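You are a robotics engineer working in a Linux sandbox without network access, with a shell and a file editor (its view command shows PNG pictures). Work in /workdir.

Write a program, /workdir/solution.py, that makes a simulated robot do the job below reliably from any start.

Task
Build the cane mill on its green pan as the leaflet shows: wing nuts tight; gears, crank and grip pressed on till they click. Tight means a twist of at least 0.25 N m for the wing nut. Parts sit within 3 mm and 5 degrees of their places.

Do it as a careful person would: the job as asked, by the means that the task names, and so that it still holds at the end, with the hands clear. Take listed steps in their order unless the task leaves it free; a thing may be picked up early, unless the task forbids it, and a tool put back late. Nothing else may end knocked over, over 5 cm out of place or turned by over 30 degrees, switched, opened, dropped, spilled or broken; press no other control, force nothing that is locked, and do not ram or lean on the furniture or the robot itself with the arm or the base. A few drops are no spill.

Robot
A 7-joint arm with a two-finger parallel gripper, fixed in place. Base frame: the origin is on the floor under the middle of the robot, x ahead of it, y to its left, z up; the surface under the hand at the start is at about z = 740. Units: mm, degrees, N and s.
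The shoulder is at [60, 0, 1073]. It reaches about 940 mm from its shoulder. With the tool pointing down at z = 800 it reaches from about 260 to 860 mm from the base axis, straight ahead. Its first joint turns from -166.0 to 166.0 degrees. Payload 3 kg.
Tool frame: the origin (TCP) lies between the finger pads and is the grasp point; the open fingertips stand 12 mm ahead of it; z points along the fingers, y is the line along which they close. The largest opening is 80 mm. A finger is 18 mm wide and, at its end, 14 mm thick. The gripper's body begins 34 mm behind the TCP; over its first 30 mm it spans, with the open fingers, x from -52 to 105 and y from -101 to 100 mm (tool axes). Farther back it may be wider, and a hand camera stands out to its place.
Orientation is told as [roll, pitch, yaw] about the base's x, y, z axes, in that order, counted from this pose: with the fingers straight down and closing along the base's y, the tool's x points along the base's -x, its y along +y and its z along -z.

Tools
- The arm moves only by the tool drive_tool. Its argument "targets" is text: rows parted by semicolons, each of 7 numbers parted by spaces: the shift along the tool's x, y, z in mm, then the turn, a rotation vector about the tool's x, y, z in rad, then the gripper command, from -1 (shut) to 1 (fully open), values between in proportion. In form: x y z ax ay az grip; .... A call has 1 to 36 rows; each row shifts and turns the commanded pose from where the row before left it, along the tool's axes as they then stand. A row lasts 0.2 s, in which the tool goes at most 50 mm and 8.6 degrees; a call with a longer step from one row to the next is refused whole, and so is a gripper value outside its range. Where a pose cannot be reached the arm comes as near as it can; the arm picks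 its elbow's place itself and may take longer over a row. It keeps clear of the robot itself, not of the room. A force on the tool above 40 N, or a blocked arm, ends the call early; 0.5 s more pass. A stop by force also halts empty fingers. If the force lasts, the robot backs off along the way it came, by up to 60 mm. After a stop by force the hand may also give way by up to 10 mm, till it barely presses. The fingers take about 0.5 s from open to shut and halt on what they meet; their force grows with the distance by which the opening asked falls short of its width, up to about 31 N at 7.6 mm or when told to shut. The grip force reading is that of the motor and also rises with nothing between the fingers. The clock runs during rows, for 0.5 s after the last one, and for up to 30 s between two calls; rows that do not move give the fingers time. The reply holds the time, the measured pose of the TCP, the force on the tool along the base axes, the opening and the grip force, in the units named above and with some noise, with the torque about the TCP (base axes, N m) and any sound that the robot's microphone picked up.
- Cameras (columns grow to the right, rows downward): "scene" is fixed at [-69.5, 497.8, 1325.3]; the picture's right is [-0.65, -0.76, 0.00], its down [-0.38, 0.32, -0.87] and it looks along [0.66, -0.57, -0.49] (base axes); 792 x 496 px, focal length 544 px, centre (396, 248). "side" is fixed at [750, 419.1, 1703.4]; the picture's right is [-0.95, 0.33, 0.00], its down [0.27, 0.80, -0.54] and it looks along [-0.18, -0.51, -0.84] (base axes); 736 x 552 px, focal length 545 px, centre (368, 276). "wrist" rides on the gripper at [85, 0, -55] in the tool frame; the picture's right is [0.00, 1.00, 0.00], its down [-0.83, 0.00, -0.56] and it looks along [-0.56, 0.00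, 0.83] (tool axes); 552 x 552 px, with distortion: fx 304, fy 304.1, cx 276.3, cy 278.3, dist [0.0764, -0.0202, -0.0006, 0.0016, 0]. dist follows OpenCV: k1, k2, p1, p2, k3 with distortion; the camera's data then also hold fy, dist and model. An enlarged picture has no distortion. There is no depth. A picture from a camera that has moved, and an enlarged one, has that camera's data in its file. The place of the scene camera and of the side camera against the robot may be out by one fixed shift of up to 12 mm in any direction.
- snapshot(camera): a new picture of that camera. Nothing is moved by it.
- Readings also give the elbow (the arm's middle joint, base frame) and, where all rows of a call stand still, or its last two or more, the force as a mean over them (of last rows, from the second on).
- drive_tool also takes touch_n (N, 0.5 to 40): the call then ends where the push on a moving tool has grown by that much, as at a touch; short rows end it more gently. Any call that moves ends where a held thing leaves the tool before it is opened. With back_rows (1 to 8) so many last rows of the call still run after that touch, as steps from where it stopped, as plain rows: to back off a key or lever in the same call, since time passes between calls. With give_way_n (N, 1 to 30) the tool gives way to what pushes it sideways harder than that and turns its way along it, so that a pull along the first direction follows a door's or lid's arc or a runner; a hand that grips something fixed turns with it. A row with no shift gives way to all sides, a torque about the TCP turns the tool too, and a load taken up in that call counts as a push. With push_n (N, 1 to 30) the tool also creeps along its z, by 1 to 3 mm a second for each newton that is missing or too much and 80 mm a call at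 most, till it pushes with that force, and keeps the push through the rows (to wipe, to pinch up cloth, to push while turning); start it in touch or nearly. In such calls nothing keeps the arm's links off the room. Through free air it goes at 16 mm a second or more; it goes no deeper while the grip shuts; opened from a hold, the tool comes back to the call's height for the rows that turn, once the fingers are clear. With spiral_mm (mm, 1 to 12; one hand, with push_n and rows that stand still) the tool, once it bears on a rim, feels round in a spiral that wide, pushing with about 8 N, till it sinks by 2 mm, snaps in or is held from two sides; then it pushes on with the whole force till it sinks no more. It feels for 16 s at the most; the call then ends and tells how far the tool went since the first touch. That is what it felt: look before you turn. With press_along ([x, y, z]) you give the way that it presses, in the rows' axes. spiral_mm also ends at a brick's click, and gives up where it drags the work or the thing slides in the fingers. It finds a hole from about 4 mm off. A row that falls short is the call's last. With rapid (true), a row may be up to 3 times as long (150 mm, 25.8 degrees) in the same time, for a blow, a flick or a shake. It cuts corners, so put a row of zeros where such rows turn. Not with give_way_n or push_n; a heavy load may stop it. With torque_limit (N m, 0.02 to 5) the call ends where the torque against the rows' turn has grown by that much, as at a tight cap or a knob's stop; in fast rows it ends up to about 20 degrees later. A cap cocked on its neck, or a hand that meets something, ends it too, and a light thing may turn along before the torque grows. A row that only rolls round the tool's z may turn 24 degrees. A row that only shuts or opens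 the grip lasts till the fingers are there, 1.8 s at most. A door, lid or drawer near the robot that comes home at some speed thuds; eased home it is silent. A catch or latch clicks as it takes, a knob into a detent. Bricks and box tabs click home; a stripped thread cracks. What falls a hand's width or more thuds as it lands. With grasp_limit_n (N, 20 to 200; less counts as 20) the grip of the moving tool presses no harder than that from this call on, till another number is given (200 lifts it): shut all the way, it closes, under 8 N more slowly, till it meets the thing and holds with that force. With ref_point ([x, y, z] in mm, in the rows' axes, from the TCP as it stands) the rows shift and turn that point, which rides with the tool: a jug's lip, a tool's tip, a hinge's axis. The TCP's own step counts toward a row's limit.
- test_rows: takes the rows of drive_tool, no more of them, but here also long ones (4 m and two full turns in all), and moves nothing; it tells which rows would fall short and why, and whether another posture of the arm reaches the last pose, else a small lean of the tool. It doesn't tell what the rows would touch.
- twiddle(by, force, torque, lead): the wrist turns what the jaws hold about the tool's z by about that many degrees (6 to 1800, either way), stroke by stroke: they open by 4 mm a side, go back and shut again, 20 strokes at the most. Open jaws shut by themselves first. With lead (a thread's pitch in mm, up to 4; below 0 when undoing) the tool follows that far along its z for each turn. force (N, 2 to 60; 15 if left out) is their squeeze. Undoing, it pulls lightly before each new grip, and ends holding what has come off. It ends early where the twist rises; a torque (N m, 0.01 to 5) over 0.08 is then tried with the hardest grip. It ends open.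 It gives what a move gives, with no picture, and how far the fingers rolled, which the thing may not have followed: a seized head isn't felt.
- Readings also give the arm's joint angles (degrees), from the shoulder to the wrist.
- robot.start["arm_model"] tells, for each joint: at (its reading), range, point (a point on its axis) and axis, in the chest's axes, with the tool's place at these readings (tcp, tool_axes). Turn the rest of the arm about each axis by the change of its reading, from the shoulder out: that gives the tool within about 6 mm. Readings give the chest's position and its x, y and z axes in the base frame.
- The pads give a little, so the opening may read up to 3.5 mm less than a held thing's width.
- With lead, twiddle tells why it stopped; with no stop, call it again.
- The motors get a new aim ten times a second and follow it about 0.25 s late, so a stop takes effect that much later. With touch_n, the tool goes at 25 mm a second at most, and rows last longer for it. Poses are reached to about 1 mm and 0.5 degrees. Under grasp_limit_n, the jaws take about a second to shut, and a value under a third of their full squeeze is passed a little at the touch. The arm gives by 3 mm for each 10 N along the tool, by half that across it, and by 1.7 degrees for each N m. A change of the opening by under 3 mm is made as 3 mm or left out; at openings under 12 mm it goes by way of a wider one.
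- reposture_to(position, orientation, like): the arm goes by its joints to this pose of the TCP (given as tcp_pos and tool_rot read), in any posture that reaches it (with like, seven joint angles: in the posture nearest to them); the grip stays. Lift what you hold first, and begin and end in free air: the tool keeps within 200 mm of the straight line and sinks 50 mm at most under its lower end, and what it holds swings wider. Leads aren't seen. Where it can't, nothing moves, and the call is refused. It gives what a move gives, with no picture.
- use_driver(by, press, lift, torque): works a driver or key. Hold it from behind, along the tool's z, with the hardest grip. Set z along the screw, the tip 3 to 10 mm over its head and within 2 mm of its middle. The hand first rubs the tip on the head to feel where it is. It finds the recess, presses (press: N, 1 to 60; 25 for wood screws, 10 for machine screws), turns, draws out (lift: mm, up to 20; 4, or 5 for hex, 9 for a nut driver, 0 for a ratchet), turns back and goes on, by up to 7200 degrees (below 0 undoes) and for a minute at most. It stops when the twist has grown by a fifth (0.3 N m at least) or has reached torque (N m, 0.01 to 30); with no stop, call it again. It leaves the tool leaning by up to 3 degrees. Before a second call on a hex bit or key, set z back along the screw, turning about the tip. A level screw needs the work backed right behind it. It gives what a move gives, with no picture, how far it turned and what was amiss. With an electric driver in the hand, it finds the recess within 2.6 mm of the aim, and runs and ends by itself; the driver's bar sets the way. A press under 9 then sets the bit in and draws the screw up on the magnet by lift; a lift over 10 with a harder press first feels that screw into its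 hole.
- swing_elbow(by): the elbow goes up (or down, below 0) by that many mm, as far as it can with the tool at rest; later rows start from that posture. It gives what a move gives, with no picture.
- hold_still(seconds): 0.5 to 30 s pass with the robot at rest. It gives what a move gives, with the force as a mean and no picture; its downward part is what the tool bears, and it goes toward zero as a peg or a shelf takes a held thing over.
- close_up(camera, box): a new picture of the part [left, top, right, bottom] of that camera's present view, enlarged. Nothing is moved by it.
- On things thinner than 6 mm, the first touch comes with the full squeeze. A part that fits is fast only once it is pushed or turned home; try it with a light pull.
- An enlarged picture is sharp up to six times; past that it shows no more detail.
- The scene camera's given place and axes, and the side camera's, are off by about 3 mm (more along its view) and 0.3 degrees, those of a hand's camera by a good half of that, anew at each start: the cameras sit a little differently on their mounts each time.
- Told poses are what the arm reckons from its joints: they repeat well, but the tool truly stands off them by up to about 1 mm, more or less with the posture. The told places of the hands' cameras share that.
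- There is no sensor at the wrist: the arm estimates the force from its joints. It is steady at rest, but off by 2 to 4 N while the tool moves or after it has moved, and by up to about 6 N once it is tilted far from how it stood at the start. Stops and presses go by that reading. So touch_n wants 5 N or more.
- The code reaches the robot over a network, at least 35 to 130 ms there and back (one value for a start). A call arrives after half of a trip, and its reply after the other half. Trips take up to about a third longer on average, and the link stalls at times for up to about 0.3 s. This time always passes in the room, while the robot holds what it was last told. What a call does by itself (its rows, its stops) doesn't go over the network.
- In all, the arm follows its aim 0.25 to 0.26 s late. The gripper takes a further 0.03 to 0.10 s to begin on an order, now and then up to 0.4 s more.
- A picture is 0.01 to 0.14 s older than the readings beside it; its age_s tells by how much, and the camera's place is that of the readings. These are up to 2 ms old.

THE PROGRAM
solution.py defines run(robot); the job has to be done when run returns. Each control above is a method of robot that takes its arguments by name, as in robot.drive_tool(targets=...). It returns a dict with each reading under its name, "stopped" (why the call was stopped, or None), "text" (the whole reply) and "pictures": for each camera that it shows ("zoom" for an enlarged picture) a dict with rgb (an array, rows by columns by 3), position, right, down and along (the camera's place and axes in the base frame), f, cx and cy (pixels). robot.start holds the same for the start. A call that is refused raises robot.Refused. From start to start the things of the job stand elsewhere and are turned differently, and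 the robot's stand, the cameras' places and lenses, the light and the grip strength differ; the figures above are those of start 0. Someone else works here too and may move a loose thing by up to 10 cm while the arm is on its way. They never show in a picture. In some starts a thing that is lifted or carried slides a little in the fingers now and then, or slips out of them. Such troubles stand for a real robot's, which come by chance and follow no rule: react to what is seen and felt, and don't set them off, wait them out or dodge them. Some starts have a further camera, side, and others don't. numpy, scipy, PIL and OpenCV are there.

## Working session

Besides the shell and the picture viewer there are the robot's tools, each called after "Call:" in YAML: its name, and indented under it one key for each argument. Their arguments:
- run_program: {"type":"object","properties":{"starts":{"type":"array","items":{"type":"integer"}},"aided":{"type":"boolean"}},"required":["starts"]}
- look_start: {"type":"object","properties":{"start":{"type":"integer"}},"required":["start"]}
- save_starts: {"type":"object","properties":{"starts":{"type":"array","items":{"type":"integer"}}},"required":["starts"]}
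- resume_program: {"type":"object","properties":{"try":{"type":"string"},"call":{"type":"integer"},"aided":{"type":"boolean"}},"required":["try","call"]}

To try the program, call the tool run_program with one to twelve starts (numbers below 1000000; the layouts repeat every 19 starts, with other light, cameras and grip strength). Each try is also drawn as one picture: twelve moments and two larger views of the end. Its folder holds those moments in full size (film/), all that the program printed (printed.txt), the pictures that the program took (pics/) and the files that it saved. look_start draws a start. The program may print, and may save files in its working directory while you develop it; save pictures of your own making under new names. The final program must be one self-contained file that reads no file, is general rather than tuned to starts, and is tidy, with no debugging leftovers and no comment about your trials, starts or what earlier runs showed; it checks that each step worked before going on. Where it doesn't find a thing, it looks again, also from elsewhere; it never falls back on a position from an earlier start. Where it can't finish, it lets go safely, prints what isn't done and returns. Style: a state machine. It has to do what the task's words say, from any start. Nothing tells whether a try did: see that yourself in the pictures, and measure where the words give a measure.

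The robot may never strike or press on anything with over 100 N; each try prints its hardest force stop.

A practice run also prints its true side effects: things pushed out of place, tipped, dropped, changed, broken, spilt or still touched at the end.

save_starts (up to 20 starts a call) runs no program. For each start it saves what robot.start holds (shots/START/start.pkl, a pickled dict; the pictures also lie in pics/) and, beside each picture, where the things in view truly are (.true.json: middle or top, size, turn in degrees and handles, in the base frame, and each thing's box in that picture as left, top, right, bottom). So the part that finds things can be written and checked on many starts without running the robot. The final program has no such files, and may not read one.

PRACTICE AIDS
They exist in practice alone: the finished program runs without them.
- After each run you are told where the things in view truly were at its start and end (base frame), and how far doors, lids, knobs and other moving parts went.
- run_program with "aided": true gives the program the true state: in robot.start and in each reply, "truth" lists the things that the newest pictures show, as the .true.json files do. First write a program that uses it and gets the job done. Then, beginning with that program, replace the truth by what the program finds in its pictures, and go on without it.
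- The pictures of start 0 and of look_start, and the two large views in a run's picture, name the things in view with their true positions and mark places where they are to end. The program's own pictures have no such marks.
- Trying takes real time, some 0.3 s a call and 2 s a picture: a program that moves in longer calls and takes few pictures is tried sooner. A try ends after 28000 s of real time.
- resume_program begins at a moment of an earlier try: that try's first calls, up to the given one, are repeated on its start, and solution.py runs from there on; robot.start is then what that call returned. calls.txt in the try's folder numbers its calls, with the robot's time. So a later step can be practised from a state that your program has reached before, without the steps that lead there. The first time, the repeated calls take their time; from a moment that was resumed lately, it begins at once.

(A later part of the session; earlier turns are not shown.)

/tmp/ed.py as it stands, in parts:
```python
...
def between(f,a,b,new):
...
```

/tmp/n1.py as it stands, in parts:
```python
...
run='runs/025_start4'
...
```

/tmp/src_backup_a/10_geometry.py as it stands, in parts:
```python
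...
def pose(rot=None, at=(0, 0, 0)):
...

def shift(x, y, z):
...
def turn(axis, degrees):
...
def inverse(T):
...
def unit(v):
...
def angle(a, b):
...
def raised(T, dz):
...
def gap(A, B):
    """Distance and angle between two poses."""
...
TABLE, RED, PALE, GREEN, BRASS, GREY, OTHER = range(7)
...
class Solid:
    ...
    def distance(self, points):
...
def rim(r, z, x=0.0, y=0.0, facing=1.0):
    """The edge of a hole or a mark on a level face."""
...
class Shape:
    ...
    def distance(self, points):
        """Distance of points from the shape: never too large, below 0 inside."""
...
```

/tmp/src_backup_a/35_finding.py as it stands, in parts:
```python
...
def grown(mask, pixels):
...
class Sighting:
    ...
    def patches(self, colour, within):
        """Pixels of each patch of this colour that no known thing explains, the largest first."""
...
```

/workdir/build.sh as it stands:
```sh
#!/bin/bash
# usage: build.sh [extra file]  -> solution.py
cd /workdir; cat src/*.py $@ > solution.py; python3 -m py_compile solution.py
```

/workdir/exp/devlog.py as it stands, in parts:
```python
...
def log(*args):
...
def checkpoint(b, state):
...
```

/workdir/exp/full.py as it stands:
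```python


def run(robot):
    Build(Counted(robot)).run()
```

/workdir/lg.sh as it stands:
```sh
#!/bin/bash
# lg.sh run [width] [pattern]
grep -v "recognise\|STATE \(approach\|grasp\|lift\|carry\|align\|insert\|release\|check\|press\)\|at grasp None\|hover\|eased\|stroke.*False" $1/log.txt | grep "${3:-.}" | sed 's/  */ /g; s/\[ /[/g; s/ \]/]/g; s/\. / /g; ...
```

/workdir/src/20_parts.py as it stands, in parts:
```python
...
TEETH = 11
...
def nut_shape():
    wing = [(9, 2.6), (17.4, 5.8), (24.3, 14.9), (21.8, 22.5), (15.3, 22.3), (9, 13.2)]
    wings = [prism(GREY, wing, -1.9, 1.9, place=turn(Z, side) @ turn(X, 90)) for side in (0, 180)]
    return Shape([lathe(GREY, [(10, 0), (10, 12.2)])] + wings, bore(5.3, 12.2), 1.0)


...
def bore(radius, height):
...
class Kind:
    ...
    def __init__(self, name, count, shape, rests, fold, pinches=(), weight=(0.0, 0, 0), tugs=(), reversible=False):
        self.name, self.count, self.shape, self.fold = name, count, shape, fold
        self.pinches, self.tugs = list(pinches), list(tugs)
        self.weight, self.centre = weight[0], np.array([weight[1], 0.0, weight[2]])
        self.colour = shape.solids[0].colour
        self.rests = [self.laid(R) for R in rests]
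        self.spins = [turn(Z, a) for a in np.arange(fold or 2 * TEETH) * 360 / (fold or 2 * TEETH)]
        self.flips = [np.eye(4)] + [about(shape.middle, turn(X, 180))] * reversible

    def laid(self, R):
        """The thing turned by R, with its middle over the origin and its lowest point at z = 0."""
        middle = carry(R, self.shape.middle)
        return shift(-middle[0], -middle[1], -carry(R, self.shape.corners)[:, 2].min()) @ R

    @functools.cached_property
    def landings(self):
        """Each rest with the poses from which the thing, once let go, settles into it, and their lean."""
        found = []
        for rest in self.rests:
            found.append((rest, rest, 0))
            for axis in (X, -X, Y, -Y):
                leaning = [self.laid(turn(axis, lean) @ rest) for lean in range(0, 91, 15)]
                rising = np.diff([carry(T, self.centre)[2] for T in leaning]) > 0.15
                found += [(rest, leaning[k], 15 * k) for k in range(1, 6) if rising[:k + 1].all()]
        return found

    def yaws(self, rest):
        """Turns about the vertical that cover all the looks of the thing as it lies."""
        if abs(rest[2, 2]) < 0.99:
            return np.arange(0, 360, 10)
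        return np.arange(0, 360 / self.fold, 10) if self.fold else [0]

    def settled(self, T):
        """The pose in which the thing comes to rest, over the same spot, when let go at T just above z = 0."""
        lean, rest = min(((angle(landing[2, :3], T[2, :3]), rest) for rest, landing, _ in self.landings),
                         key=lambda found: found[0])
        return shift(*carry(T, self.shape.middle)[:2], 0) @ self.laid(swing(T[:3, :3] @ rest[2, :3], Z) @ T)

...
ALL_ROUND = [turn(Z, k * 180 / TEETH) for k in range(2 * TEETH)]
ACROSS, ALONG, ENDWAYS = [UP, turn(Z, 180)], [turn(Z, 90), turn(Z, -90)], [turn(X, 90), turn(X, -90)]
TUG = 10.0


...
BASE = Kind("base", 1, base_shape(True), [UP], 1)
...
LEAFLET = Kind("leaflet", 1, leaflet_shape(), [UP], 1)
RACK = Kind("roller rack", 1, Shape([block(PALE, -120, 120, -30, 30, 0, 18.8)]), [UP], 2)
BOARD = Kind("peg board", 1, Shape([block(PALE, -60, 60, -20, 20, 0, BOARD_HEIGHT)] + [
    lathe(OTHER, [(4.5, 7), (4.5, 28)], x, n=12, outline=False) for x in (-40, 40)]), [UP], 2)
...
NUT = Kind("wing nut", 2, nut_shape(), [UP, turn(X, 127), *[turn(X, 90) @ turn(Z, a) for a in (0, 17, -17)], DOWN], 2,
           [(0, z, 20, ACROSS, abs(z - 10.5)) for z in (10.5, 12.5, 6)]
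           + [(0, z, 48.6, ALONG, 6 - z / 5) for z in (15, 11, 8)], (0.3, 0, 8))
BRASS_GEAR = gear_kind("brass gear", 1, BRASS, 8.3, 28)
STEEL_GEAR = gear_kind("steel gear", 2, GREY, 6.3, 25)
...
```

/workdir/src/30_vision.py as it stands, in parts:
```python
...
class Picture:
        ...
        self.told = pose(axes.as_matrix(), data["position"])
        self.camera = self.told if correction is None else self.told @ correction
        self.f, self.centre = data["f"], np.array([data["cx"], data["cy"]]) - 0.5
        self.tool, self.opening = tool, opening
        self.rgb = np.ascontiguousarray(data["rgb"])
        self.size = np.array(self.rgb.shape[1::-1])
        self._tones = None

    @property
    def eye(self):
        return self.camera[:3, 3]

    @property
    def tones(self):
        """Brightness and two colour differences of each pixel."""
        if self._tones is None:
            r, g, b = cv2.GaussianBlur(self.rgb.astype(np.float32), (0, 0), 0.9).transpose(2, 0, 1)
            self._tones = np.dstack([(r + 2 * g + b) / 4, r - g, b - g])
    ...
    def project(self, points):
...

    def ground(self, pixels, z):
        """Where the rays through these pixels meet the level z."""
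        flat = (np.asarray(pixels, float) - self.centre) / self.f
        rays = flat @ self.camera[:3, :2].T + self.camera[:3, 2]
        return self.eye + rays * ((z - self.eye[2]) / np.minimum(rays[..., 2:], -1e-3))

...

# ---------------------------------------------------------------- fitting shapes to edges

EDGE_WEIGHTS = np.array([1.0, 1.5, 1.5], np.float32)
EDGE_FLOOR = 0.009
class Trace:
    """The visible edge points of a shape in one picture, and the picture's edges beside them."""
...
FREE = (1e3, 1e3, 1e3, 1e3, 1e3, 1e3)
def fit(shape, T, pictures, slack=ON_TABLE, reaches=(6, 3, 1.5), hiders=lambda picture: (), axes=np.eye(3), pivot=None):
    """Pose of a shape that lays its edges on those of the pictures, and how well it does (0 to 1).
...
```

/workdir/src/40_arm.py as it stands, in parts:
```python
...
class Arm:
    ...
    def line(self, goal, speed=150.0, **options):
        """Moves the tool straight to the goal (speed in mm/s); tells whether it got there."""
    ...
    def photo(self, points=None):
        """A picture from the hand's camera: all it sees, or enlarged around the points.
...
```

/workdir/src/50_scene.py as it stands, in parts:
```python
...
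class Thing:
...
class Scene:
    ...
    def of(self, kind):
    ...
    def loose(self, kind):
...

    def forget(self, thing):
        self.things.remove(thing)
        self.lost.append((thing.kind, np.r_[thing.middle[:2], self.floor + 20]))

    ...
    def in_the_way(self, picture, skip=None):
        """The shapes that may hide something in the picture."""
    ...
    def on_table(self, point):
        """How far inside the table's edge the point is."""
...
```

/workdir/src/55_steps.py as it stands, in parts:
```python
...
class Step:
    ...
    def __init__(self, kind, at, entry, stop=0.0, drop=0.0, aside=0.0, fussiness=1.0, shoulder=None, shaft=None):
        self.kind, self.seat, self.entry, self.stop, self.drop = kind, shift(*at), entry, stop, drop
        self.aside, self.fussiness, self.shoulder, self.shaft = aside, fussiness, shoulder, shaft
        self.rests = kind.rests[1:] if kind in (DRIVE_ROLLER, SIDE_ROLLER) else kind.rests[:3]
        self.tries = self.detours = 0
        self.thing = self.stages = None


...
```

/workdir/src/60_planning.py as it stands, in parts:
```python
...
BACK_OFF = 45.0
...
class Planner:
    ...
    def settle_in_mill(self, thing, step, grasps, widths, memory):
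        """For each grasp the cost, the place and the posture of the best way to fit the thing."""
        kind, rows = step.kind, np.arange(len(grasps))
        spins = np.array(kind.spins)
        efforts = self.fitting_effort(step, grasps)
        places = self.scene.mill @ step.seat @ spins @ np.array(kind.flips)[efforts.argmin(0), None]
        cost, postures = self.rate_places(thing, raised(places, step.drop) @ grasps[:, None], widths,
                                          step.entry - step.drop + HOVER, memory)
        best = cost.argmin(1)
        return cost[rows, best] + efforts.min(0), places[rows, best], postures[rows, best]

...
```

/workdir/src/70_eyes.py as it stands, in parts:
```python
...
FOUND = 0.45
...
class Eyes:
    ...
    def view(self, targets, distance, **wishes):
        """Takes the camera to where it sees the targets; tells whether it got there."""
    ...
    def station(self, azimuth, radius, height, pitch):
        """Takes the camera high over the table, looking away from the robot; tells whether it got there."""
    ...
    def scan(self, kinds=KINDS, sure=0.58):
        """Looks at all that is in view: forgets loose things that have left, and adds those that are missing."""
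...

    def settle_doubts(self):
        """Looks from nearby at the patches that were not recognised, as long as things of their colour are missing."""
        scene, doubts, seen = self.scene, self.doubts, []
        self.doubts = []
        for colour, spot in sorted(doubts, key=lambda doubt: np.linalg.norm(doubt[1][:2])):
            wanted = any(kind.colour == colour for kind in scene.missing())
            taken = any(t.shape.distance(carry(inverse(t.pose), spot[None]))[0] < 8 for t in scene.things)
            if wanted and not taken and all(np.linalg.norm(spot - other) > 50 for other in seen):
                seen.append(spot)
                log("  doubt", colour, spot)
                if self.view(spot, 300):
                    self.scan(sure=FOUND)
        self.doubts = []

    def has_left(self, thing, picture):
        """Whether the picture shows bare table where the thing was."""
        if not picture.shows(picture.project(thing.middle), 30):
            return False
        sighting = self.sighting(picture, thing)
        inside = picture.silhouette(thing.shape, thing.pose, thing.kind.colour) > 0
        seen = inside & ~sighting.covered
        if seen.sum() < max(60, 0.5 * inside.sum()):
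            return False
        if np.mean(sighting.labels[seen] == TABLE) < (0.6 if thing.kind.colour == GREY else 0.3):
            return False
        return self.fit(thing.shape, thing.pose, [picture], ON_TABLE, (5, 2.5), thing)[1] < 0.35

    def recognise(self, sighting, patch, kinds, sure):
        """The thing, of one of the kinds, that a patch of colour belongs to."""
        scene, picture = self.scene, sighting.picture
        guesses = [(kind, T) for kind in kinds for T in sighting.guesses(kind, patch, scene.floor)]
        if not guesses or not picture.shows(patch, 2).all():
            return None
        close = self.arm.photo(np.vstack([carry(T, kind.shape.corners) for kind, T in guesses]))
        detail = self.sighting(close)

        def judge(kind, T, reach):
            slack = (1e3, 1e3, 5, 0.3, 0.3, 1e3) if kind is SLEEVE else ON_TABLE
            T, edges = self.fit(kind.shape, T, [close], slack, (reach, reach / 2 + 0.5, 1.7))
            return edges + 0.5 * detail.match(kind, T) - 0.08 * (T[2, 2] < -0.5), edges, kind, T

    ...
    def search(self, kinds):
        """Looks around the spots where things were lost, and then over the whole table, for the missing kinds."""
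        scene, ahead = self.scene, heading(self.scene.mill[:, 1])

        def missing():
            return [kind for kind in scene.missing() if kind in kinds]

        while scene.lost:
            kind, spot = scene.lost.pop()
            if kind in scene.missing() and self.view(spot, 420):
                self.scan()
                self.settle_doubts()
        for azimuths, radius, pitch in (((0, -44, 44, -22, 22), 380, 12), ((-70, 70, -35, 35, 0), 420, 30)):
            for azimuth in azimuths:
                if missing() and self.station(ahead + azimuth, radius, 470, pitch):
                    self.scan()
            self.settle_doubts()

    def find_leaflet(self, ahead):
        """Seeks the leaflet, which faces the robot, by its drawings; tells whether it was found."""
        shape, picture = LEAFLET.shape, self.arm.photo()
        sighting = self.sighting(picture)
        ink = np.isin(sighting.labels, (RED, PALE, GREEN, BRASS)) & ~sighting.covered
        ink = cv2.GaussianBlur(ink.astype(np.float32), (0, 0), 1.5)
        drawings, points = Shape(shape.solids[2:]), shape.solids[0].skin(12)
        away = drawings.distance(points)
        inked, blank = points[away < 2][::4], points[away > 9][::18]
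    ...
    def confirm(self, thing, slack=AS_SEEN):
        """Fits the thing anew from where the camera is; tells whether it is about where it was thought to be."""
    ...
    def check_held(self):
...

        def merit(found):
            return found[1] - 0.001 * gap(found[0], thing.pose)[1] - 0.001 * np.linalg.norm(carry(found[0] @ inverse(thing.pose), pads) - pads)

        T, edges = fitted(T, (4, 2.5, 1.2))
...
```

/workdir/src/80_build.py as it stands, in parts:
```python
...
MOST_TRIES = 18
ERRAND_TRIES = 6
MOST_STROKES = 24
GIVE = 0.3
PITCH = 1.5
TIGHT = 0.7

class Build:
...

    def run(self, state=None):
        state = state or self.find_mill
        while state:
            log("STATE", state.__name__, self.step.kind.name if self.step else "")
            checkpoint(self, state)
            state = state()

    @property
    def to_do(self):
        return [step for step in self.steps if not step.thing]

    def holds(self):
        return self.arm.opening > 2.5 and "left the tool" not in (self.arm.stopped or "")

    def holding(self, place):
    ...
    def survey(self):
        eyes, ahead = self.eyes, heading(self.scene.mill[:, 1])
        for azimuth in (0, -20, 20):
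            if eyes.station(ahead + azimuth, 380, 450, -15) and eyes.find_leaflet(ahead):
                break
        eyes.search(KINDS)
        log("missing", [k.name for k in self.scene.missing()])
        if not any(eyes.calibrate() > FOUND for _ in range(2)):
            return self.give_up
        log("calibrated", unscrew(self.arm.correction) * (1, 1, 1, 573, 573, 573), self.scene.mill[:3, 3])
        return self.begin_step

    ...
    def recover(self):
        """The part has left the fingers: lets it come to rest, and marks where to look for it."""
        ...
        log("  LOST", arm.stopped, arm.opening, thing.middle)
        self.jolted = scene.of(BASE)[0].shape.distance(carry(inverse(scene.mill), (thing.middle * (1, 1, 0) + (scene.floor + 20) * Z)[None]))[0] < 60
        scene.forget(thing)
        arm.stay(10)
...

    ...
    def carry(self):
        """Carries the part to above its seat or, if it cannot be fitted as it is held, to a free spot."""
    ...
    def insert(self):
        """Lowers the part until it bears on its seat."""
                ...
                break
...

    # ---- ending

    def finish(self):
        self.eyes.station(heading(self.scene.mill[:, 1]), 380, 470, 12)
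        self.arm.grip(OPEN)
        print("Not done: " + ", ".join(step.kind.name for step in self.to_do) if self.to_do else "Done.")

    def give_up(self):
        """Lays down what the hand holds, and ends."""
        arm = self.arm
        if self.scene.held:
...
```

View /workdir/tmp/a.png

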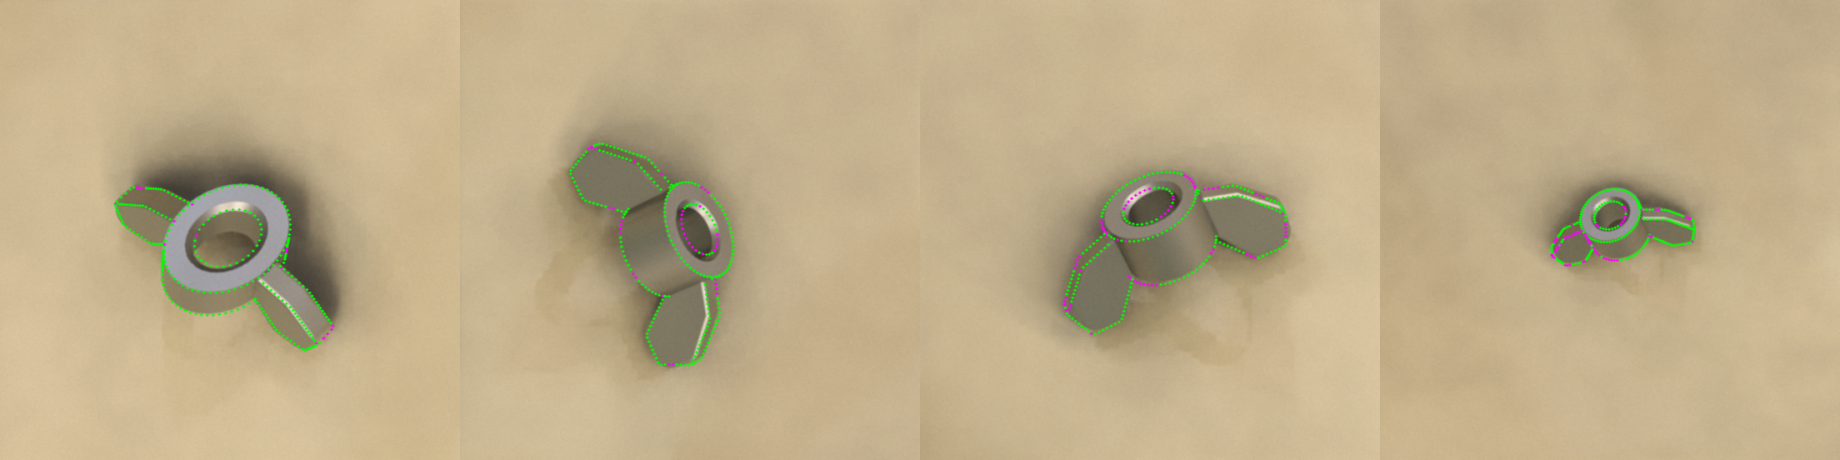

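```bash
cd /workdir; cat > /tmp/e2.py <<'E'
import sys; sys.path.insert(0,'/tmp'); from ed import *
sub(20,'''wings, bore(5.3, 12.2), 1.0)''','''wings, [rim(5.3, 12.2), rim(6.2, 0, facing=-1)], 1.0)''')
sub(20,'''TUG = 10.0
''','''BY_THE_TIPS = [turn(Z, roll) @ shift(0, y, 0) @ along for roll in (0, 15, -15) for y in (2, -2) for along in ALONG]
TUG = 10.0
''')
sub(20,'''
           + [(0, z, 48.6, ALONG, 6 - z / 5) for z in (15, 11, 8)], (0.3, 0, 8))''','''
           + [(0, 15, 48.6, ALONG, 3), (0, 15, 48.6, BY_THE_TIPS, 4), (0, 10, 48.6, BY_THE_TIPS, 4.5)], (0.3, 0, 8))''')
sub(20,'''    def settled(self, T):''','''    @functools.cached_property
    def attitudes(self):
        """Turns that cover all the looks of the thing, however it lies."""
        step = 10 if self.shape.radius > 45 else 16
        k = np.arange(41000 // step ** 2) + 0.5
        leans = np.degrees(np.arccos(1 - 2 * k / len(k) / len(self.flips)))
        spins = np.arange(0, 360 / self.fold, step) if self.fold else [0]
        angles = [(yaw, lean, spin) for yaw, lean in zip(137.508 * k, leans) for spin in spins]
        return Rotation.from_euler("ZYZ", angles, degrees=True).as_matrix()

    def settled(self, T):''')
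between(30,'''    def ground(self, pixels, z):''','''

# ---------------------------------------------------------------- fitting''','''    def rays(self, pixels):
        return (np.asarray(pixels, float) - self.centre) / self.f @ self.camera[:3, :2].T + self.camera[:3, 2]

    def ground(self, pixels, z):
        """Where the rays through these pixels meet the level z."""
        rays = self.rays(pixels)
        return self.eye + rays * ((z - self.eye[2]) / np.minimum(rays[..., 2:], -1e-3))

    def mask(self, solids, T):
        mask = np.zeros(self.rgb.shape[:2], np.uint8)
        for solid in solids:
            pixels = np.clip(self.project(carry(T, solid.corners)), -4000, 4000)
            cv2.fillConvexPoly(mask, cv2.convexHull((pixels * 8).astype(np.int32)), 1, shift=3)
        return mask

    def silhouette(self, shape, T, colour=None):
        return self.mask([solid for solid in shape.solids if colour in (None, solid.colour)], T)

    def render(self, known, floor):
        """The depth and the material that each pixel should show, going by the table and the known shapes."""
        rays = self.rays(np.indices(self.size).T)
        depth = (floor - self.eye[2]) / np.minimum(rays[..., 2], -1e-3)
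        material = np.full(depth.shape, TABLE, np.uint8)
        for shape, T in known:
            for solid in shape.solids:
                inside = self.mask([solid], T) > 0
                slopes = rays[inside] @ T[:3, :3] @ solid.normals.T
                heights = solid.normals @ carry(inverse(T), self.eye) - solid.offsets
                entry = np.full(depth.shape, np.inf)
                entry[inside] = np.where(slopes < -0.02, heights / np.maximum(-slopes, 0.02), 0).max(1)
                material[entry < depth] = OTHER if shape is LEAFLET.shape else solid.colour
                depth = np.minimum(depth, entry)
        return depth, material
''')
open('/workdir/src/35_finding.py','a').write('''

class Stray(Sighting):
    """A picture with the patches of one colour that known things cannot show, even where they lie over such things."""

    def __init__(self, picture, tint, known, floor, colour):
        super().__init__(picture, tint, ())
        self.depth, material = picture.render(known, floor)
        margin = 3 * picture.f / np.median(self.depth)
        self.covered = grown(np.isin(material, (colour, OTHER)), margin)
        self.labels[(self.labels == TABLE) & ~grown(material == TABLE, margin)] = GREY
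        self.found = self.patches(colour, True)
        self.patch = None

    def spot(self, patch):
        """About where a small thing is that shows as the patch."""
        depth = np.percentile(self.depth[patch[:, 1], patch[:, 0]], 30)
        return self.picture.eye + self.picture.rays(patch.mean(0)) * (depth - 15)

    def pick(self, spot):
        """Settles on the largest patch near the spot; tells whether there is one."""
        pixel, scale = self.picture.project(spot), self.picture.f / np.linalg.norm(spot - self.picture.eye)
        near = [patch for patch in self.found if np.linalg.norm(patch - pixel, axis=1).min() < 30 * scale]
        self.patch = near[0] if near else None
        return bool(near)

    def support(self, points):
        """How much each point has for it: 1 over the patch, a half where it cannot be seen."""
        inside = np.zeros(self.depth.shape, np.float32)
        inside[self.patch[:, 1], self.patch[:, 0]] = 1
        inside = cv2.GaussianBlur(np.maximum(inside, 0.5 * self.covered), (0, 0), 2 * self.picture.f / np.median(self.depth))
        columns, rows = np.moveaxis(np.clip(self.picture.project(points), 0, self.picture.size - 1).astype(int), -1, 0)
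        hidden = (points - self.picture.eye) @ self.picture.camera[:3, 2] > self.depth[rows, columns] + 8
        return np.where(hidden, 0.4, inside[rows, columns])


def meeting_point(strays):
    """The point nearest to the rays through the middles of the picked patches."""
    across = [np.eye(3) - np.outer(*[unit(s.picture.rays(s.patch.mean(0)))] * 2) for s in strays]
    return np.linalg.lstsq(sum(across), sum(A @ s.picture.eye for A, s in zip(across, strays)), rcond=None)[0]


def likely_poses(kind, strays, count):
    """The poses, of any lean and height, that lay most of the kind's colour over the picked patches."""
    skin = np.vstack([solid.skin(4) for solid in kind.shape.solids if solid.colour == kind.colour])
    middle = skin.mean(0)
    points = (skin[::len(skin) // 50 + 1] - middle) @ kind.attitudes.transpose(0, 2, 1)
    places = meeting_point(strays) + np.vstack([0 * X, np.eye(3), -np.eye(3)]) * kind.shape.radius / 6
    scores = np.array([sum(stray.support(points + place).mean(1) for stray in strays) for place in places])
    return [pose(kind.attitudes[i], places[scores[:, i].argmax()]) @ pose(at=-middle)
            for i in np.argsort(-scores.max(0))[:count]]
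''')
between(70,'''    def settle_doubts(self):''','''    def has_left(''','''    def settle_doubts(self):
        """Looks from nearby at the patches that were not recognised, as long as things of their colour are missing."""
        doubts, seen = self.doubts, []
        for colour, spot in sorted(doubts, key=lambda doubt: np.linalg.norm(doubt[1][:2])):
            if self.scene.unexplained(colour, spot) and all(np.linalg.norm(spot - other) > 50 for other in seen):
                seen.append(spot)
                log("  doubt", colour, spot)
                self.doubts = []
                if self.view(spot, 300):
                    self.scan(sure=FOUND)
                for still in [p for c, p in self.doubts if c == colour and np.linalg.norm(p - spot) < 70][:1]:
                    self.puzzle_out(colour, still)
        self.doubts = []

    def stray(self, picture, colour):
        return Stray(picture, self.tint, self.scene.in_the_way(picture), self.scene.floor, colour)

    def puzzle_out(self, colour, spot):
        """Finds, from several sides, a missing part of the colour that leans or lies on something near the spot."""
        scene, strays, looks = self.scene, [], []
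        kinds = [kind for kind in scene.missing() if kind.colour == colour and kind.pinches]
        if not kinds or not scene.unexplained(colour, spot):
            return
        around = np.vstack([np.eye(3), -np.eye(3)]) * (max(kind.shape.radius for kind in kinds) + 30)
        while len(strays) < 3 and len(looks) < len(strays) + 2 and self.view(spot + around / 8, 280, unlike=looks):
            stray = self.stray(self.arm.photo(spot + around), colour)
            looks.append(stray.picture.camera[:3, 2])
            if stray.pick(spot):
                strays.append(stray)
                spot = meeting_point(strays) if len(strays) > 1 else stray.spot(stray.patch)
        if len(strays) < 2:
            return
        pictures, found = [stray.picture for stray in strays], []
        for kind in kinds:
            fits = [(T, 0) for T in likely_poses(kind, strays, 120)]
            for keep, reaches in ((24, (max(5, kind.shape.radius / 8),)), (8, (4, 2.5)), (1, (2.5, 1.5, 1.2))):
                fits = [self.fit(kind.shape, T, pictures, FREE, reaches) for T, _ in fits]
                fits = sorted(fits, key=lambda f: -f[1])[:keep]
            found.append((*fits[0], kind))
        T, edges, kind = max(found, key=lambda f: f[1])
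        log("  puzzled", kind.name, edges, carry(T, kind.shape.middle), angle(T[:3, 2], Z), len(strays), spot)
        if edges > FOUND and carry(T, kind.shape.corners)[:, 2].min() > scene.floor - 4:
            scene.things.append(Thing(kind, T))

    def rummage(self, spot, kinds):
        """Looks from three sides for missing parts that lie on or against known things around the spot."""
        scene, looks, seen = self.scene, [], []
        while len(looks) < 3 and set(kinds) & set(scene.missing()) and self.view(spot, 400, unlike=looks):
            picture = self.arm.photo(spot + 200 * np.array([X, Y, -X, -Y]))
            looks.append(picture.camera[:3, 2])
            for colour in {kind.colour for kind in scene.missing() if kind in kinds}:
                stray = self.stray(picture, colour)
                spots = [p for p in map(stray.spot, stray.found) if scene.on_table(p) > 20 and np.linalg.norm(p - spot) < 260]
                for near in spots[:3]:
                    if all(np.linalg.norm(near - other) > 30 for other in seen):
                        seen.append(near)
                        log("  stray", colour, near)
                        self.puzzle_out(colour, near)

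''')
between(70,'''        while scene.lost:
            kind, spot''','''    def find_leaflet''','''        while scene.lost:
            kind, spot = scene.lost.pop()
            if kind in scene.missing() and self.view(spot, 420):
                self.scan()
                self.settle_doubts()
                if scene.near_mill(spot):
                    self.rummage(spot, [kind])
        for azimuths, radius, pitch in (((0, -44, 44, -22, 22), 380, 12), ((-70, 70, -35, 35, 0), 420, 30)):
            for azimuth in azimuths:
                if missing() and self.station(ahead + azimuth, radius, 470, pitch):
                    self.scan()
            self.settle_doubts()
        for holder in scene.of(BASE) + scene.of(RACK) + scene.of(BOARD):
            self.rummage(holder.middle, kinds)

''')
sub(50,'''    def forget(self, thing):''','''    def unexplained(self, colour, spot):
        """Whether a thing of the colour is missing, and no known thing is at the spot."""
        return (any(kind.colour == colour for kind in self.missing())
                and all(t.shape.distance(carry(inverse(t.pose), spot[None]))[0] > 8 for t in self.things if t.kind.colour == colour and not t.fitted))

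    def near_mill(self, point):
        return BASE.shape.distance(carry(inverse(self.mill), np.r_[point[:2], self.floor + 20][None]))[0] < 60

    def forget(self, thing):''')
between(80,'''        self.jolted = scene.of(BASE)''','''        scene.forget(thing)''','''        self.jolted = scene.near_mill(thing.middle)
''')
sub(70,'''        def merit(found):
            return found[1] - 0.001 * gap(found[0], thing.pose)[1] - 0.001 * np.linalg.norm(carry(found[0] @ inverse(thing.pose), pads) - pads)
''','''        def shown(T):
            return len(Trace(picture, thing.shape, T, 1, scene.in_the_way(picture, thing)).index)

        def merit(found):
            T, edges = found
            slid = np.linalg.norm(carry(T @ inverse(thing.pose), pads) - pads)
            return edges * min(1, shown(T) / expected) - 0.001 * (gap(T, thing.pose)[1] + slid)

        expected = 0.6 * shown(T) + 1
''')
sub(70,'''shown(T) + 1

        T, edges''','''shown(T) + 1
        T, edges''')
E
python3 /tmp/e2.py; python3 /tmp/n1.py; python3 /tmp/h2.py 25 4 309 357; cat exp/survey.py
```

```text
0.6711000969269505 125.35368618095164 [-0.01  0.82 -0.58] -0.21736226564121353
125 False (np.float64(16.2), array([0. , 4.6, 8.5]), np.float64(48.6), array([5.37]), False) 1.6
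    True None
    False (90, array([30.]))
127 False (np.float64(16.2), array([0. , 4.6, 8.5]), np.float64(48.6), array([7.]), False) 0.3
    True None
    False (90, array([30.]))
90 True (np.float64(8.1), array([-0. ,  4.6, 16.5]), np.float64(48.6), array([30.]), False) 0.2
    True (0, array([60.]))
    False (30, array([30.]))
90 True (np.float64(9.6), array([ 1.29,  4.83, 15.  ]), np.float64(48.6), array([2.]), False) 0.2
    True (0, array([90.]))
    False None
90 False (np.float64(24.0), array([-1.29,  4.83, 15.  ]), np.float64(48.6), array([2.]), False) 0.3
    True None
    False (126, array([35.7]))
180 False (np.float64(24.2), array([0., 2., 7.]), np.float64(48.6), array([0.]), False) 0.6
    True None
    False (157, array([23.]))
runs/025_start4/states/0307_lift.pkl [-1.98  2.62  0.39 -0.    0.    0.  ]
  held 0.54 [-0.85 -0.1   2.09] [0.04 1.12 6.1 ]
      309 wing nut 2.6s axis in tool [-0.4  -0.   -0.92]
runs/025_start4/states/0356_align.pkl [ 0.42  1.39  0.06 -0.    0.    0.  ]
  held 0.66 [-0.73 -5.99 -8.86] [ -2.23 -43.94   3.5 ]
      357 wing nut 2.6s axis in tool [-0.73  0.05 -0.68]


def run(robot):
    _DEV["stop"] = "begin_step"
    try:
        Build(Counted(robot)).run()
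    except _Stop:
        pass
```

```bash
cd /workdir; grep -n "spins" src/*; cat > /tmp/e3.py <<'E'
import sys; sys.path.insert(0,'/tmp'); from ed import *
sub(20,'''        self.spins = [turn(Z, a) for a in np.arange(fold or 2 * TEETH) * 360 / (fold or 2 * TEETH)]
''','')
sub(55,'''        self.tries = self.detours = 0
''','''        self.spins = np.array(ALL_ROUND if kind is NUT or not kind.fold else
                              [turn(Z, 360 * k / kind.fold) for k in range(kind.fold)])
        self.tries = self.detours = 0
''')
sub(60,'''        spins = np.array(kind.spins)
''','')
sub(60,'''step.seat @ spins @''','''step.seat @ step.spins @''')
sub(70,'''- 0.001 * (gap(T, thing.pose)[1] + slid)''','''- 0.0015 * (gap(T, thing.pose)[1] + slid) / math.sqrt(thing.kind.weight)''')
between(80,'''    def run(self, state=None):''','''    @property
    def to_do''','''    def run(self, state=None):
        state, faults = state or self.find_mill, 0
        while state:
            log("STATE", state.__name__, self.step.kind.name if self.step else "")
            checkpoint(self, state)
            try:
                state = state()
            except (self.arm.robot.Refused, ArithmeticError, LookupError, ValueError, cv2.error) as fault:
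                log("  FAULT", __import__("traceback").format_exc())
                print(f"Trouble in {state.__name__}: {fault}")
                faults += 1
                state = self.take_stock if faults < MOST_FAULTS else self.give_up if faults == MOST_FAULTS else None

''')
sub(80,'''MOST_STROKES = 24
''','''MOST_STROKES = 24
MOST_SEARCHES = 3
MOST_FAULTS = 5
''')
sub(80,'''    # ---- ending
''','''    # ---- ending

    def take_stock(self):
        """Goes on after a refused call or a failed reckoning."""
        if self.scene.held:
            self.stalls += 1
            return self.carry
        self.arm.line(raised(self.arm.aim, BACK_OFF), 40, touch_n=10)
        return self.begin_step if self.step else self.survey if self.scene.of(BASE) else self.find_mill
''')
sub(80,'''        log("missing", [k.name for k in self.scene.missing()])
        return self.review if''','''        log("missing", [k.name for k in self.scene.missing()])
        step.searches += not scene.loose(step.kind)
        if step.searches == MOST_SEARCHES:
            step.tries = MOST_TRIES
        return self.review if''')
sub(55,'''self.tries = self.detours = 0''','''self.tries = self.detours = self.searches = 0''')
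E
python3 /tmp/e3.py; python3 /tmp/n1.py; python3 /tmp/h2.py 25 4 357; ./build.sh exp/devlog.py exp/full.py
```

```text
src/20_parts.py:96:        self.spins = [turn(Z, a) for a in np.arange(fold or 2 * TEETH) * 360 / (fold or 2 * TEETH)]
src/20_parts.py:128:        spins = np.arange(0, 360 / self.fold, step) if self.fold else [0]
src/20_parts.py:129:        angles = [(yaw, lean, spin) for yaw, lean in zip(137.508 * k, leans) for spin in spins]
src/60_planning.py:137:        spins = np.array(kind.spins)
src/60_planning.py:139:        places = self.scene.mill @ step.seat @ spins @ np.array(kind.flips)[efforts.argmin(0), None]
src/70_eyes.py:350:        spins = (0, 11, -11) if thing.kind.fold == TEETH else (0,)
src/70_eyes.py:351:        for enough, *changes in ((0.8, (-4, 0, 4), (-5, 0, 5), range(-18, 19, 6), spins),
0.6711000969269505 125.35368618095164 [-0.01  0.82 -0.58] -0.21736226564121353
125 False (np.float64(16.8), array([0. , 4.6, 8.5]), np.float64(48.6), array([5.37]), False) 7.8
    True None
    False (90, array([30.]))
127 False (np.float64(16.7), array([0. , 4.6, 8.5]), np.float64(48.6), array([7.]), False) 0.4
    True None
    False (90, array([30.]))
90 True (np.float64(7.7), array([-0. ,  4.6, 16.5]), np.float64(48.6), array([30.]), False) 0.2
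    True (0, array([60.]))
    False (30, array([30.]))
90 True (np.float64(9.3), array([ 1.29,  4.83, 15.  ]), np.float64(48.6), array([2.]), False) 0.2
    True (0, array([90.]))
    False None
90 True (np.float64(9.2), array([-1.29,  4.83, 15.  ]), np.float64(48.6), array([2.]), False) 0.2
    True (0, array([90.]))
    False None
180 False (np.float64(23.9), array([0., 2., 7.]), np.float64(48.6), array([0.]), False) 0.7
    True None
    False (157, array([23.]))
runs/025_start4/states/0356_align.pkl [ 0.42  1.39  0.06 -0.    0.    0.  ]
  held 0.55 [ 0.29  0.03 -0.27] [0.02 0.58 0.5 ]
      357 wing nut 3.0s axis in tool [-0.04 -0.   -1.  ]
```

Call:
run_program:
  starts: [4,12,8,9]
  aided: true

```text
start 4: the program ran to its end; ended at 1116 s after 734 calls; force stops 0; side effects: none; picture: runs/026_start4/film.png
truly, at the start (base frame, mm): side roller middle [556.0, 314.0, 810.0], turned 91.0 degrees; side roller middle [444.0, 128.0, 810.0], turned 146.0 degrees; drive roller middle [758.0, 226.0, 822.0], turned -47.0 degrees; spacer sleeve middle [610.0, 527.0, 796.0], turned -91.0 degrees; spacer sleeve middle [609.0, 447.0, 796.0], turned -91.0 degrees; mill bridge middle [685.0, -242.0, 750.0], turned -85.0 degrees; juice strainer middle [409.0, 295.0, 756.0], turned 20.0 degrees; wing nut middle [563.0, 627.0, 751.0], turned 146.0 degrees; wing nut middle [726.0, 122.0, 751.0], turned 166.0 degrees; brass gear middle [594.0, -321.0, 754.0], turned 174.0 degrees; steel gear middle [777.0, 34.0, 752.0], turned 24.0 degrees; steel gear middle [482.0, -14.0, 752.0], turned -66.0 degrees; mill crank middle [582.0, -170.0, 761.0], turned -106.0 degrees; crank grip middle [470.0, -132.0, 754.0], turned 78.0 degrees
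truly, at the end (base frame, mm): side roller middle [632.0, 44.0, 852.0], turned -97.0 degrees; side roller middle [632.0, 156.0, 852.0], turned 162.0 degrees; drive roller middle [632.0, 99.0, 865.0], turned 26.0 degrees; spacer sleeve middle [632.0, -25.0, 828.0], turned -169.0 degrees; spacer sleeve middle [632.0, 224.0, 828.0], turned 74.0 degrees; mill bridge middle [632.0, 99.0, 886.0], turned 90.0 degrees; juice strainer middle [560.0, 99.0, 786.0], turned 78.0 degrees; wing nut middle [632.0, -25.0, 907.0], turned 56.0 degrees; wing nut middle [632.0, 225.0, 907.0], turned 168.0 degrees; brass gear middle [632.0, 99.0, 911.0], turned 76.0 degrees; steel gear middle [632.0, 44.0, 910.0], turned 171.0 degrees; steel gear middle [633.0, 156.0, 910.0], turned 7.0 degrees; mill crank middle [632.0, 44.0, 946.0], turned -89.0 degrees; crank grip middle [633.0, -12.0, 966.0], turned 142.0 degrees
Done.

start 12: the program ran to its end; ended at 1412 s after 942 calls; force stops 0; side effects: none; picture: runs/026_start12/film.png
truly, at the start (base frame, mm): side roller middle [889.0, 325.0, 810.0], turned -139.0 degrees; side roller middle [574.0, 154.0, 768.0], turned -63.0 degrees; drive roller middle [777.0, -96.0, 822.0], turned 48.0 degrees; spacer sleeve middle [520.0, 259.0, 796.0], turned -66.0 degrees; spacer sleeve middle [548.0, 206.0, 800.0], turned -79.0 degrees; mill bridge middle [489.0, -424.0, 750.0], turned -99.0 degrees; juice strainer middle [772.0, 65.0, 756.0], turned -36.0 degrees; wing nut middle [632.0, 260.0, 751.0], turned 99.0 degrees; wing nut middle [499.0, 388.0, 751.0], turned 175.0 degrees; brass gear middle [753.0, -536.0, 754.0], turned -29.0 degrees; steel gear middle [687.0, -373.0, 752.0], turned 174.0 degrees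; steel gear middle [393.0, -100.0, 752.0], turned 176.0 degrees; mill crank middle [741.0, -268.0, 752.0], turned 25.0 degrees; crank grip middle [627.0, -547.0, 754.0], turned 151.0 degrees
truly, at the end (base frame, mm): side roller middle [632.0, -106.0, 852.0], turned 3.0 degrees; side roller middle [632.0, 6.0, 852.0], turned -87.0 degrees; drive roller middle [632.0, -51.0, 865.0], turned 84.0 degrees; spacer sleeve middle [632.0, 75.0, 828.0], turned 28.0 degrees; spacer sleeve middle [632.0, -175.0, 828.0], turned -19.0 degrees; mill bridge middle [633.0, -50.0, 886.0], turned -90.0 degrees; juice strainer middle [561.0, -50.0, 786.0], turned -56.0 degrees; wing nut middle [632.0, -175.0, 907.0], turned -72.0 degrees; wing nut middle [632.0, 75.0, 907.0], turned -177.0 degrees; brass gear middle [632.0, -51.0, 911.0], turned -157.0 degrees; steel gear middle [632.0, -106.0, 910.0], turned 144.0 degrees; steel gear middle [632.0, 5.0, 910.0], turned -85.0 degrees; mill crank middle [633.0, -105.0, 947.0], turned -90.0 degrees; crank grip middle [633.0, -162.0, 966.0], turned -51.0 degrees
Done.

start 8: the program ran to its end; ended at 1023 s after 727 calls; force stops 0; side effects: none; picture: runs/026_start8/film.png
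truly, at the start (base frame, mm): side roller middle [481.0, 407.0, 810.0], turned 62.0 degrees; side roller middle [802.0, 323.0, 810.0], turned -121.0 degrees; drive roller middle [703.0, 479.0, 822.0], turned -120.0 degrees; spacer sleeve middle [560.0, 424.0, 796.0], turned -90.0 degrees; spacer sleeve middle [561.0, 344.0, 796.0], turned -90.0 degrees; mill bridge middle [616.0, -360.0, 750.0], turned 102.0 degrees; juice strainer middle [718.0, 125.0, 756.0], turned 38.0 degrees; wing nut middle [481.0, 249.0, 751.0], turned -129.0 degrees; wing nut middle [332.0, 224.0, 751.0], turned -127.0 degrees; brass gear middle [339.0, -444.0, 754.0], turned -28.0 degrees; steel gear middle [444.0, -193.0, 752.0], turned -8.0 degrees; steel gear middle [484.0, -296.0, 752.0], turned -177.0 degrees; mill crank middle [349.0, -16.0, 752.0], turned 118.0 degrees; crank grip middle [719.0, -368.0, 754.0], turned -113.0 degrees; peg board middle [560.0, 384.0, 754.0], turned -90.0 degrees; roller rack middle [645.0, 330.0, 749.0], turned -90.0 degrees
truly, at the end (base frame, mm): side roller middle [582.0, 56.0, 852.0], turned 80.0 degrees; side roller middle [582.0, -56.0, 852.0], turned -12.0 degrees; drive roller middle [582.0, -1.0, 865.0], turned 28.0 degrees; spacer sleeve middle [583.0, -125.0, 828.0], turned 111.0 degrees; spacer sleeve middle [582.0, 125.0, 828.0], turned -109.0 degrees; mill bridge middle [582.0, 0.0, 886.0], turned 90.0 degrees; juice strainer middle [511.0, 0.0, 786.0], turned -22.0 degrees; wing nut middle [582.0, 125.0, 907.0], turned 118.0 degrees; wing nut middle [582.0, -125.0, 907.0], turned -112.0 degrees; brass gear middle [582.0, -1.0, 911.0], turned 75.0 degrees; steel gear middle [582.0, 56.0, 910.0], turned 139.0 degrees; steel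 gear middle [582.0, -56.0, 910.0], turned 107.0 degrees; mill crank middle [583.0, -55.0, 946.0], turned -89.0 degrees; crank grip middle [584.0, -112.0, 966.0], turned 172.0 degrees
Done.

start 9: the program ran to its end; ended at 1065 s after 691 calls; force stops 1, the hardest at 40 N; side effects: none; picture: runs/026_start9/film.png
truly, at the start (base frame, mm): side roller middle [757.0, 461.0, 767.0], turned -83.0 degrees; side roller middle [727.0, 81.0, 810.0], turned -57.0 degrees; drive roller middle [766.0, 329.0, 822.0], turned -7.0 degrees; spacer sleeve middle [536.0, 394.0, 796.0], turned -98.0 degrees; spacer sleeve middle [525.0, 315.0, 796.0], turned -98.0 degrees; mill bridge middle [643.0, -384.0, 750.0], turned -88.0 degrees; juice strainer middle [327.0, 90.0, 756.0], turned 18.0 degrees; wing nut middle [357.0, 342.0, 751.0], turned -140.0 degrees; wing nut middle [436.0, 291.0, 751.0], turned -153.0 degrees; brass gear middle [426.0, -274.0, 754.0], turned 85.0 degrees; steel gear middle [696.0, -97.0, 752.0], turned 100.0 degrees; steel gear middle [400.0, -389.0, 752.0], turned 64.0 degrees; mill crank middle [286.0, -115.0, 752.0], turned -108.0 degrees; crank grip middle [761.0, -297.0, 754.0], turned -168.0 degrees; peg board middle [530.0, 355.0, 754.0], turned -98.0 degrees; roller rack middle [635.0, 367.0, 749.0], turned -87.0 degrees
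truly, at the end (base frame, mm): side roller middle [582.0, -56.0, 852.0], turned 100.0 degrees; side roller middle [582.0, 56.0, 852.0], turned 72.0 degrees; drive roller middle [582.0, -1.0, 865.0], turned 164.0 degrees; spacer sleeve middle [582.0, -125.0, 828.0], turned 71.0 degrees; spacer sleeve middle [582.0, 125.0, 828.0], turned 37.0 degrees; mill bridge middle [582.0, 0.0, 886.0], turned -90.0 degrees; juice strainer middle [512.0, 0.0, 786.0], turned 9.0 degrees; wing nut middle [582.0, 125.0, 907.0], turned 139.0 degrees; wing nut middle [582.0, -125.0, 907.0], turned -59.0 degrees; brass gear middle [582.0, -1.0, 911.0], turned 10.0 degrees; steel gear middle [582.0, -56.0, 910.0], turned 7.0 degrees; steel gear middle [582.0, 56.0, 910.0], turned -124.0 degrees; mill crank middle [582.0, -55.0, 946.0], turned -90.0 degrees; crank grip middle [583.0, -112.0, 966.0], turned -34.0 degrees
Done.
```

```bash
cd /workdir; cat > /tmp/odd.sh <<'E'
#!/bin/bash
for r in "$@"; do echo "== $r  pops: $(grep -c 'heard.*pop' $r/replies.txt) snaps: $(grep -c 'heard.*snap' $r/replies.txt) thuds: $(grep -c 'heard.*thud' $r/replies.txt) tight: $(grep -c 'stroke.*True' $r/log.txt)"
/workdir/lg.sh $r 170 "LOST\|REFUSED\|FAULT\|no clear\|free_part\|spiral\|search\|tamp\|missing \[.[a-z]\|rescue\|left\|set_down\|doubt\|check False\|carried False\|dragged\|puzzled\|stray\|held 0.[0-5]\|confirm.*[a-z] 0.[0-4]\|at grasp stop\|calibrated\|give_up" | tr '\n' '|' | sed 's/|/ | /g' | cut -c1-${W:-2500}; echo
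grep -B0 -A1 "^== " $r/replies.txt | grep -B1 "above 40\|blocked\|force on the tool" | grep -v "^--" | cut -c1-200 | head -8
done
E
chmod +x /tmp/odd.sh; /tmp/odd.sh runs/026_start*; grep -h -i "stopped" runs/026_start9/replies.txt runs/025_start7/replies.txt | sed 's/[0-9.]\+/N/g' | sort | uniq -c | cut -c1-220
```

```text
== runs/026_start12  pops: 0 snaps: 5 thuds: 2 tight: 2
[47] doubt 3 [568.2 237.6 755] | [50] doubt 2 [606.9 140.8 755] | [52] doubt 2 [499.4 -376.9 755] | [55] doubt 2 [761.8 -114.6 755] | [76] doubt 3 [558.9 255.9 755] | [81] stray 3 [630.2 58.8 886.5] | [89] puzzled sleeve 0.31 [640.7 76.7 817.6] 13.22 3 [633.8 75.4 816.3] | [89] stray 3 [631.8 -161 881.2] | [98] stray 3 [616.4 -175.7 831.9] | [107] stray 3 [646 -185.3 853.7] | [115] puzzled sleeve 0.31 [645.3 -175.7 811.4] 25.87 2 [635 -175.6 806.6] | [115] stray 3 [639.7 53.9 828.2] | [124] puzzled sleeve 0.36 [639 75.8 814] 27.35 3 [633.3 75.5 813.6] | [126] stray 3 [512.8 202.8 755.1] | [132] puzzled sleeve 0.63 [549.3 206.3 801.5] 28.05 3 [552.1 214.9 796.9] | [132] stray 3 [638.2 90.7 822.3] | [145] calibrated [0.5 -1.5 4.2 0 2 -0.7] [631.9 -49.7 739.2] | [216] set_down side roller | [341] carried False True tilt [15.3] 0.0 stopped in row 4: the held thing left the tool; the commanded pose is now the measured one | [341] LOST stopped in row 4: the held thing left the tool; the commanded pose is now the measured one 0.0 [495.6 -268.6 813.7] | [343] search bridge | [663] confirm steel gear 0.0 0.0 [0 0 0] 0.0 | [665] confirm steel gear 0.0 0.0 [0 0 0] 0.0 | [665] search steel gear | [745] carried False False tilt [31.1] 0.0 stopped in row 18: the held thing left the tool; the commanded pose is now the measured one | [745] LOST stopped in row 18: the held thing left the tool; the commanded pose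 is now the measured one 0.0 [486.9 -382.1 838.8] | [747] search crank | [760] at grasp stopped in row 10: the force on the tool changed by as much as was asked; the commanded pose now lies on the row's line, as far along as the tool got [0 0. | [766] carried False True tilt [42.2] 19.6 stopped in row 1: the held thing left the tool; the commanded pose is now the measured one | [766] LOST stopped in row 1: the held thing left the tool; the commanded pose is now the measured one 19.6 [468.7 -139.9 897.2] | [768] search crank | [771] doubt 3 [470.1 -122.1 754.2] | [785] confirm crank 0.24 0.47 [0.8 3.8 0] 0.4 | [791] confirm crank 0.32 0.37 [0.5 -0.1 0.2] 1.77 | [798] confirm crank 0.42 0.67 [2.3 0.9 0.1] 0.45 | [808] at grasp stopped in row 2: the force on the tool changed by as much as was asked; the commanded pose now lies on the row's line, as far along as the tool got [-0.1  | [821] at grasp stopped in row 3: the force on the tool changed by as much as was asked; the commanded pose now lies on the row's line, as far along as the tool got [0.7 0 | [829] confirm cr

== runs/026_start4  pops: 0 snaps: 5 thuds: 0 tight: 2
[45] left wing nut [723.5 122.2 751.2] | [47] doubt 2 [677.1 -186.1 755] | [52] doubt 2 [681.3 -241.6 755] | [57] doubt 2 [591.1 419.8 755] | [90] calibrated [-0.8 1.6 -0.7 -0.2 -0.4 -0.5] [631.6 99.3 739.6] | [90] search strainer | [212] carried False True tilt [0.4] 0.0 stopped in row 6: the held thing left the tool; the commanded pose is now the measured one | [212] LOST stopped in row 6: the held thing left the tool; the commanded pose is now the measured one 0.0 [481.3 278.9 830.5] | [214] search sleeve | [685] carried False True tilt [43.8] 0.0 stopped in row 15: the held thing left the tool; the commanded pose is now the measured one | [685] LOST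 stopped in row 15: the held thing left the tool; the commanded pose is now the measured one 0.0 [502.8 -135.7 811.5] | [687] search grip | [716] free_part grip | [723] free_part grip | [724] spiral stopped in row 8: it sank and bears again, or is held from two sides; the commanded pose is now the measured one | 

== runs/026_start8  pops: 0 snaps: 5 thuds: 1 tight: 2
[52] calibrated [-0.3 -1.4 1.1 -0.9 -1.6 0.1] [581.9 0.3 740.8] | [590] carried False False tilt [29.5] 0.0 stopped in row 6: the held thing left the tool; the commanded pose is now the measured one | [590] LOST stopped in row 6: the held thing left the tool; the commanded pose is now the measured one 0.0 [306.1 -99.9 885.8] | [592] search crank | [608] carried False True tilt [20.7] 0.0 stopped in row 11: the held thing left the tool; the commanded pose is now the measured one | [608] LOST stopped in row 11: the held thing left the tool; the commanded pose is now the measured one 0.0 [437.3 -266.2 795.3] | [610] search crank | [674] set_down grip | [692] carried False True tilt [0.1] 0.0 stopped in row 7: the held thing left the tool; the commanded pose is now the measured one | [692] LOST stopped in row 7: the held thing left the tool; the commanded pose is now the measured one 0.0 [425.4 -313.7 804.7] | [694] search grip | 

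== runs/026_start9  pops: 0 snaps: 5 thuds: 1 tight: 2
[50] calibrated [-1.3 0.6 3.8 -0.2 0 -0.7] [582.4 -0.8 739.5] | [142] set_down side roller | [283] free_part wing nut | [290] free_part wing nut | [291] spiral stopped in row 8: it sank and bears again, or is held from two sides; the commanded pose is now the measured one | [598] set_down crank | [606] confirm crank 0.11 -0.14 [15.3 9.2 0] 2.68 | [609] confirm crank 0.11 -0.49 [-1.2 -10.2 0] 4.06 | [609] search crank | [656] set_down grip | 

      1 stopped in row N: it sank and bears again, or is held from two sides; the commanded pose is now the measured one
     26 stopped in row N: the force on the tool changed by as much as was asked; the commanded pose now lies on the row's line, as far along as the tool got
      2 stopped in row N: the force on the tool passed its limit at N N (the readings are from after the stop); the commanded pose is now the measured one
      4 stopped in row N: the torque grew by the amount asked; the commanded pose is now the measured one
```

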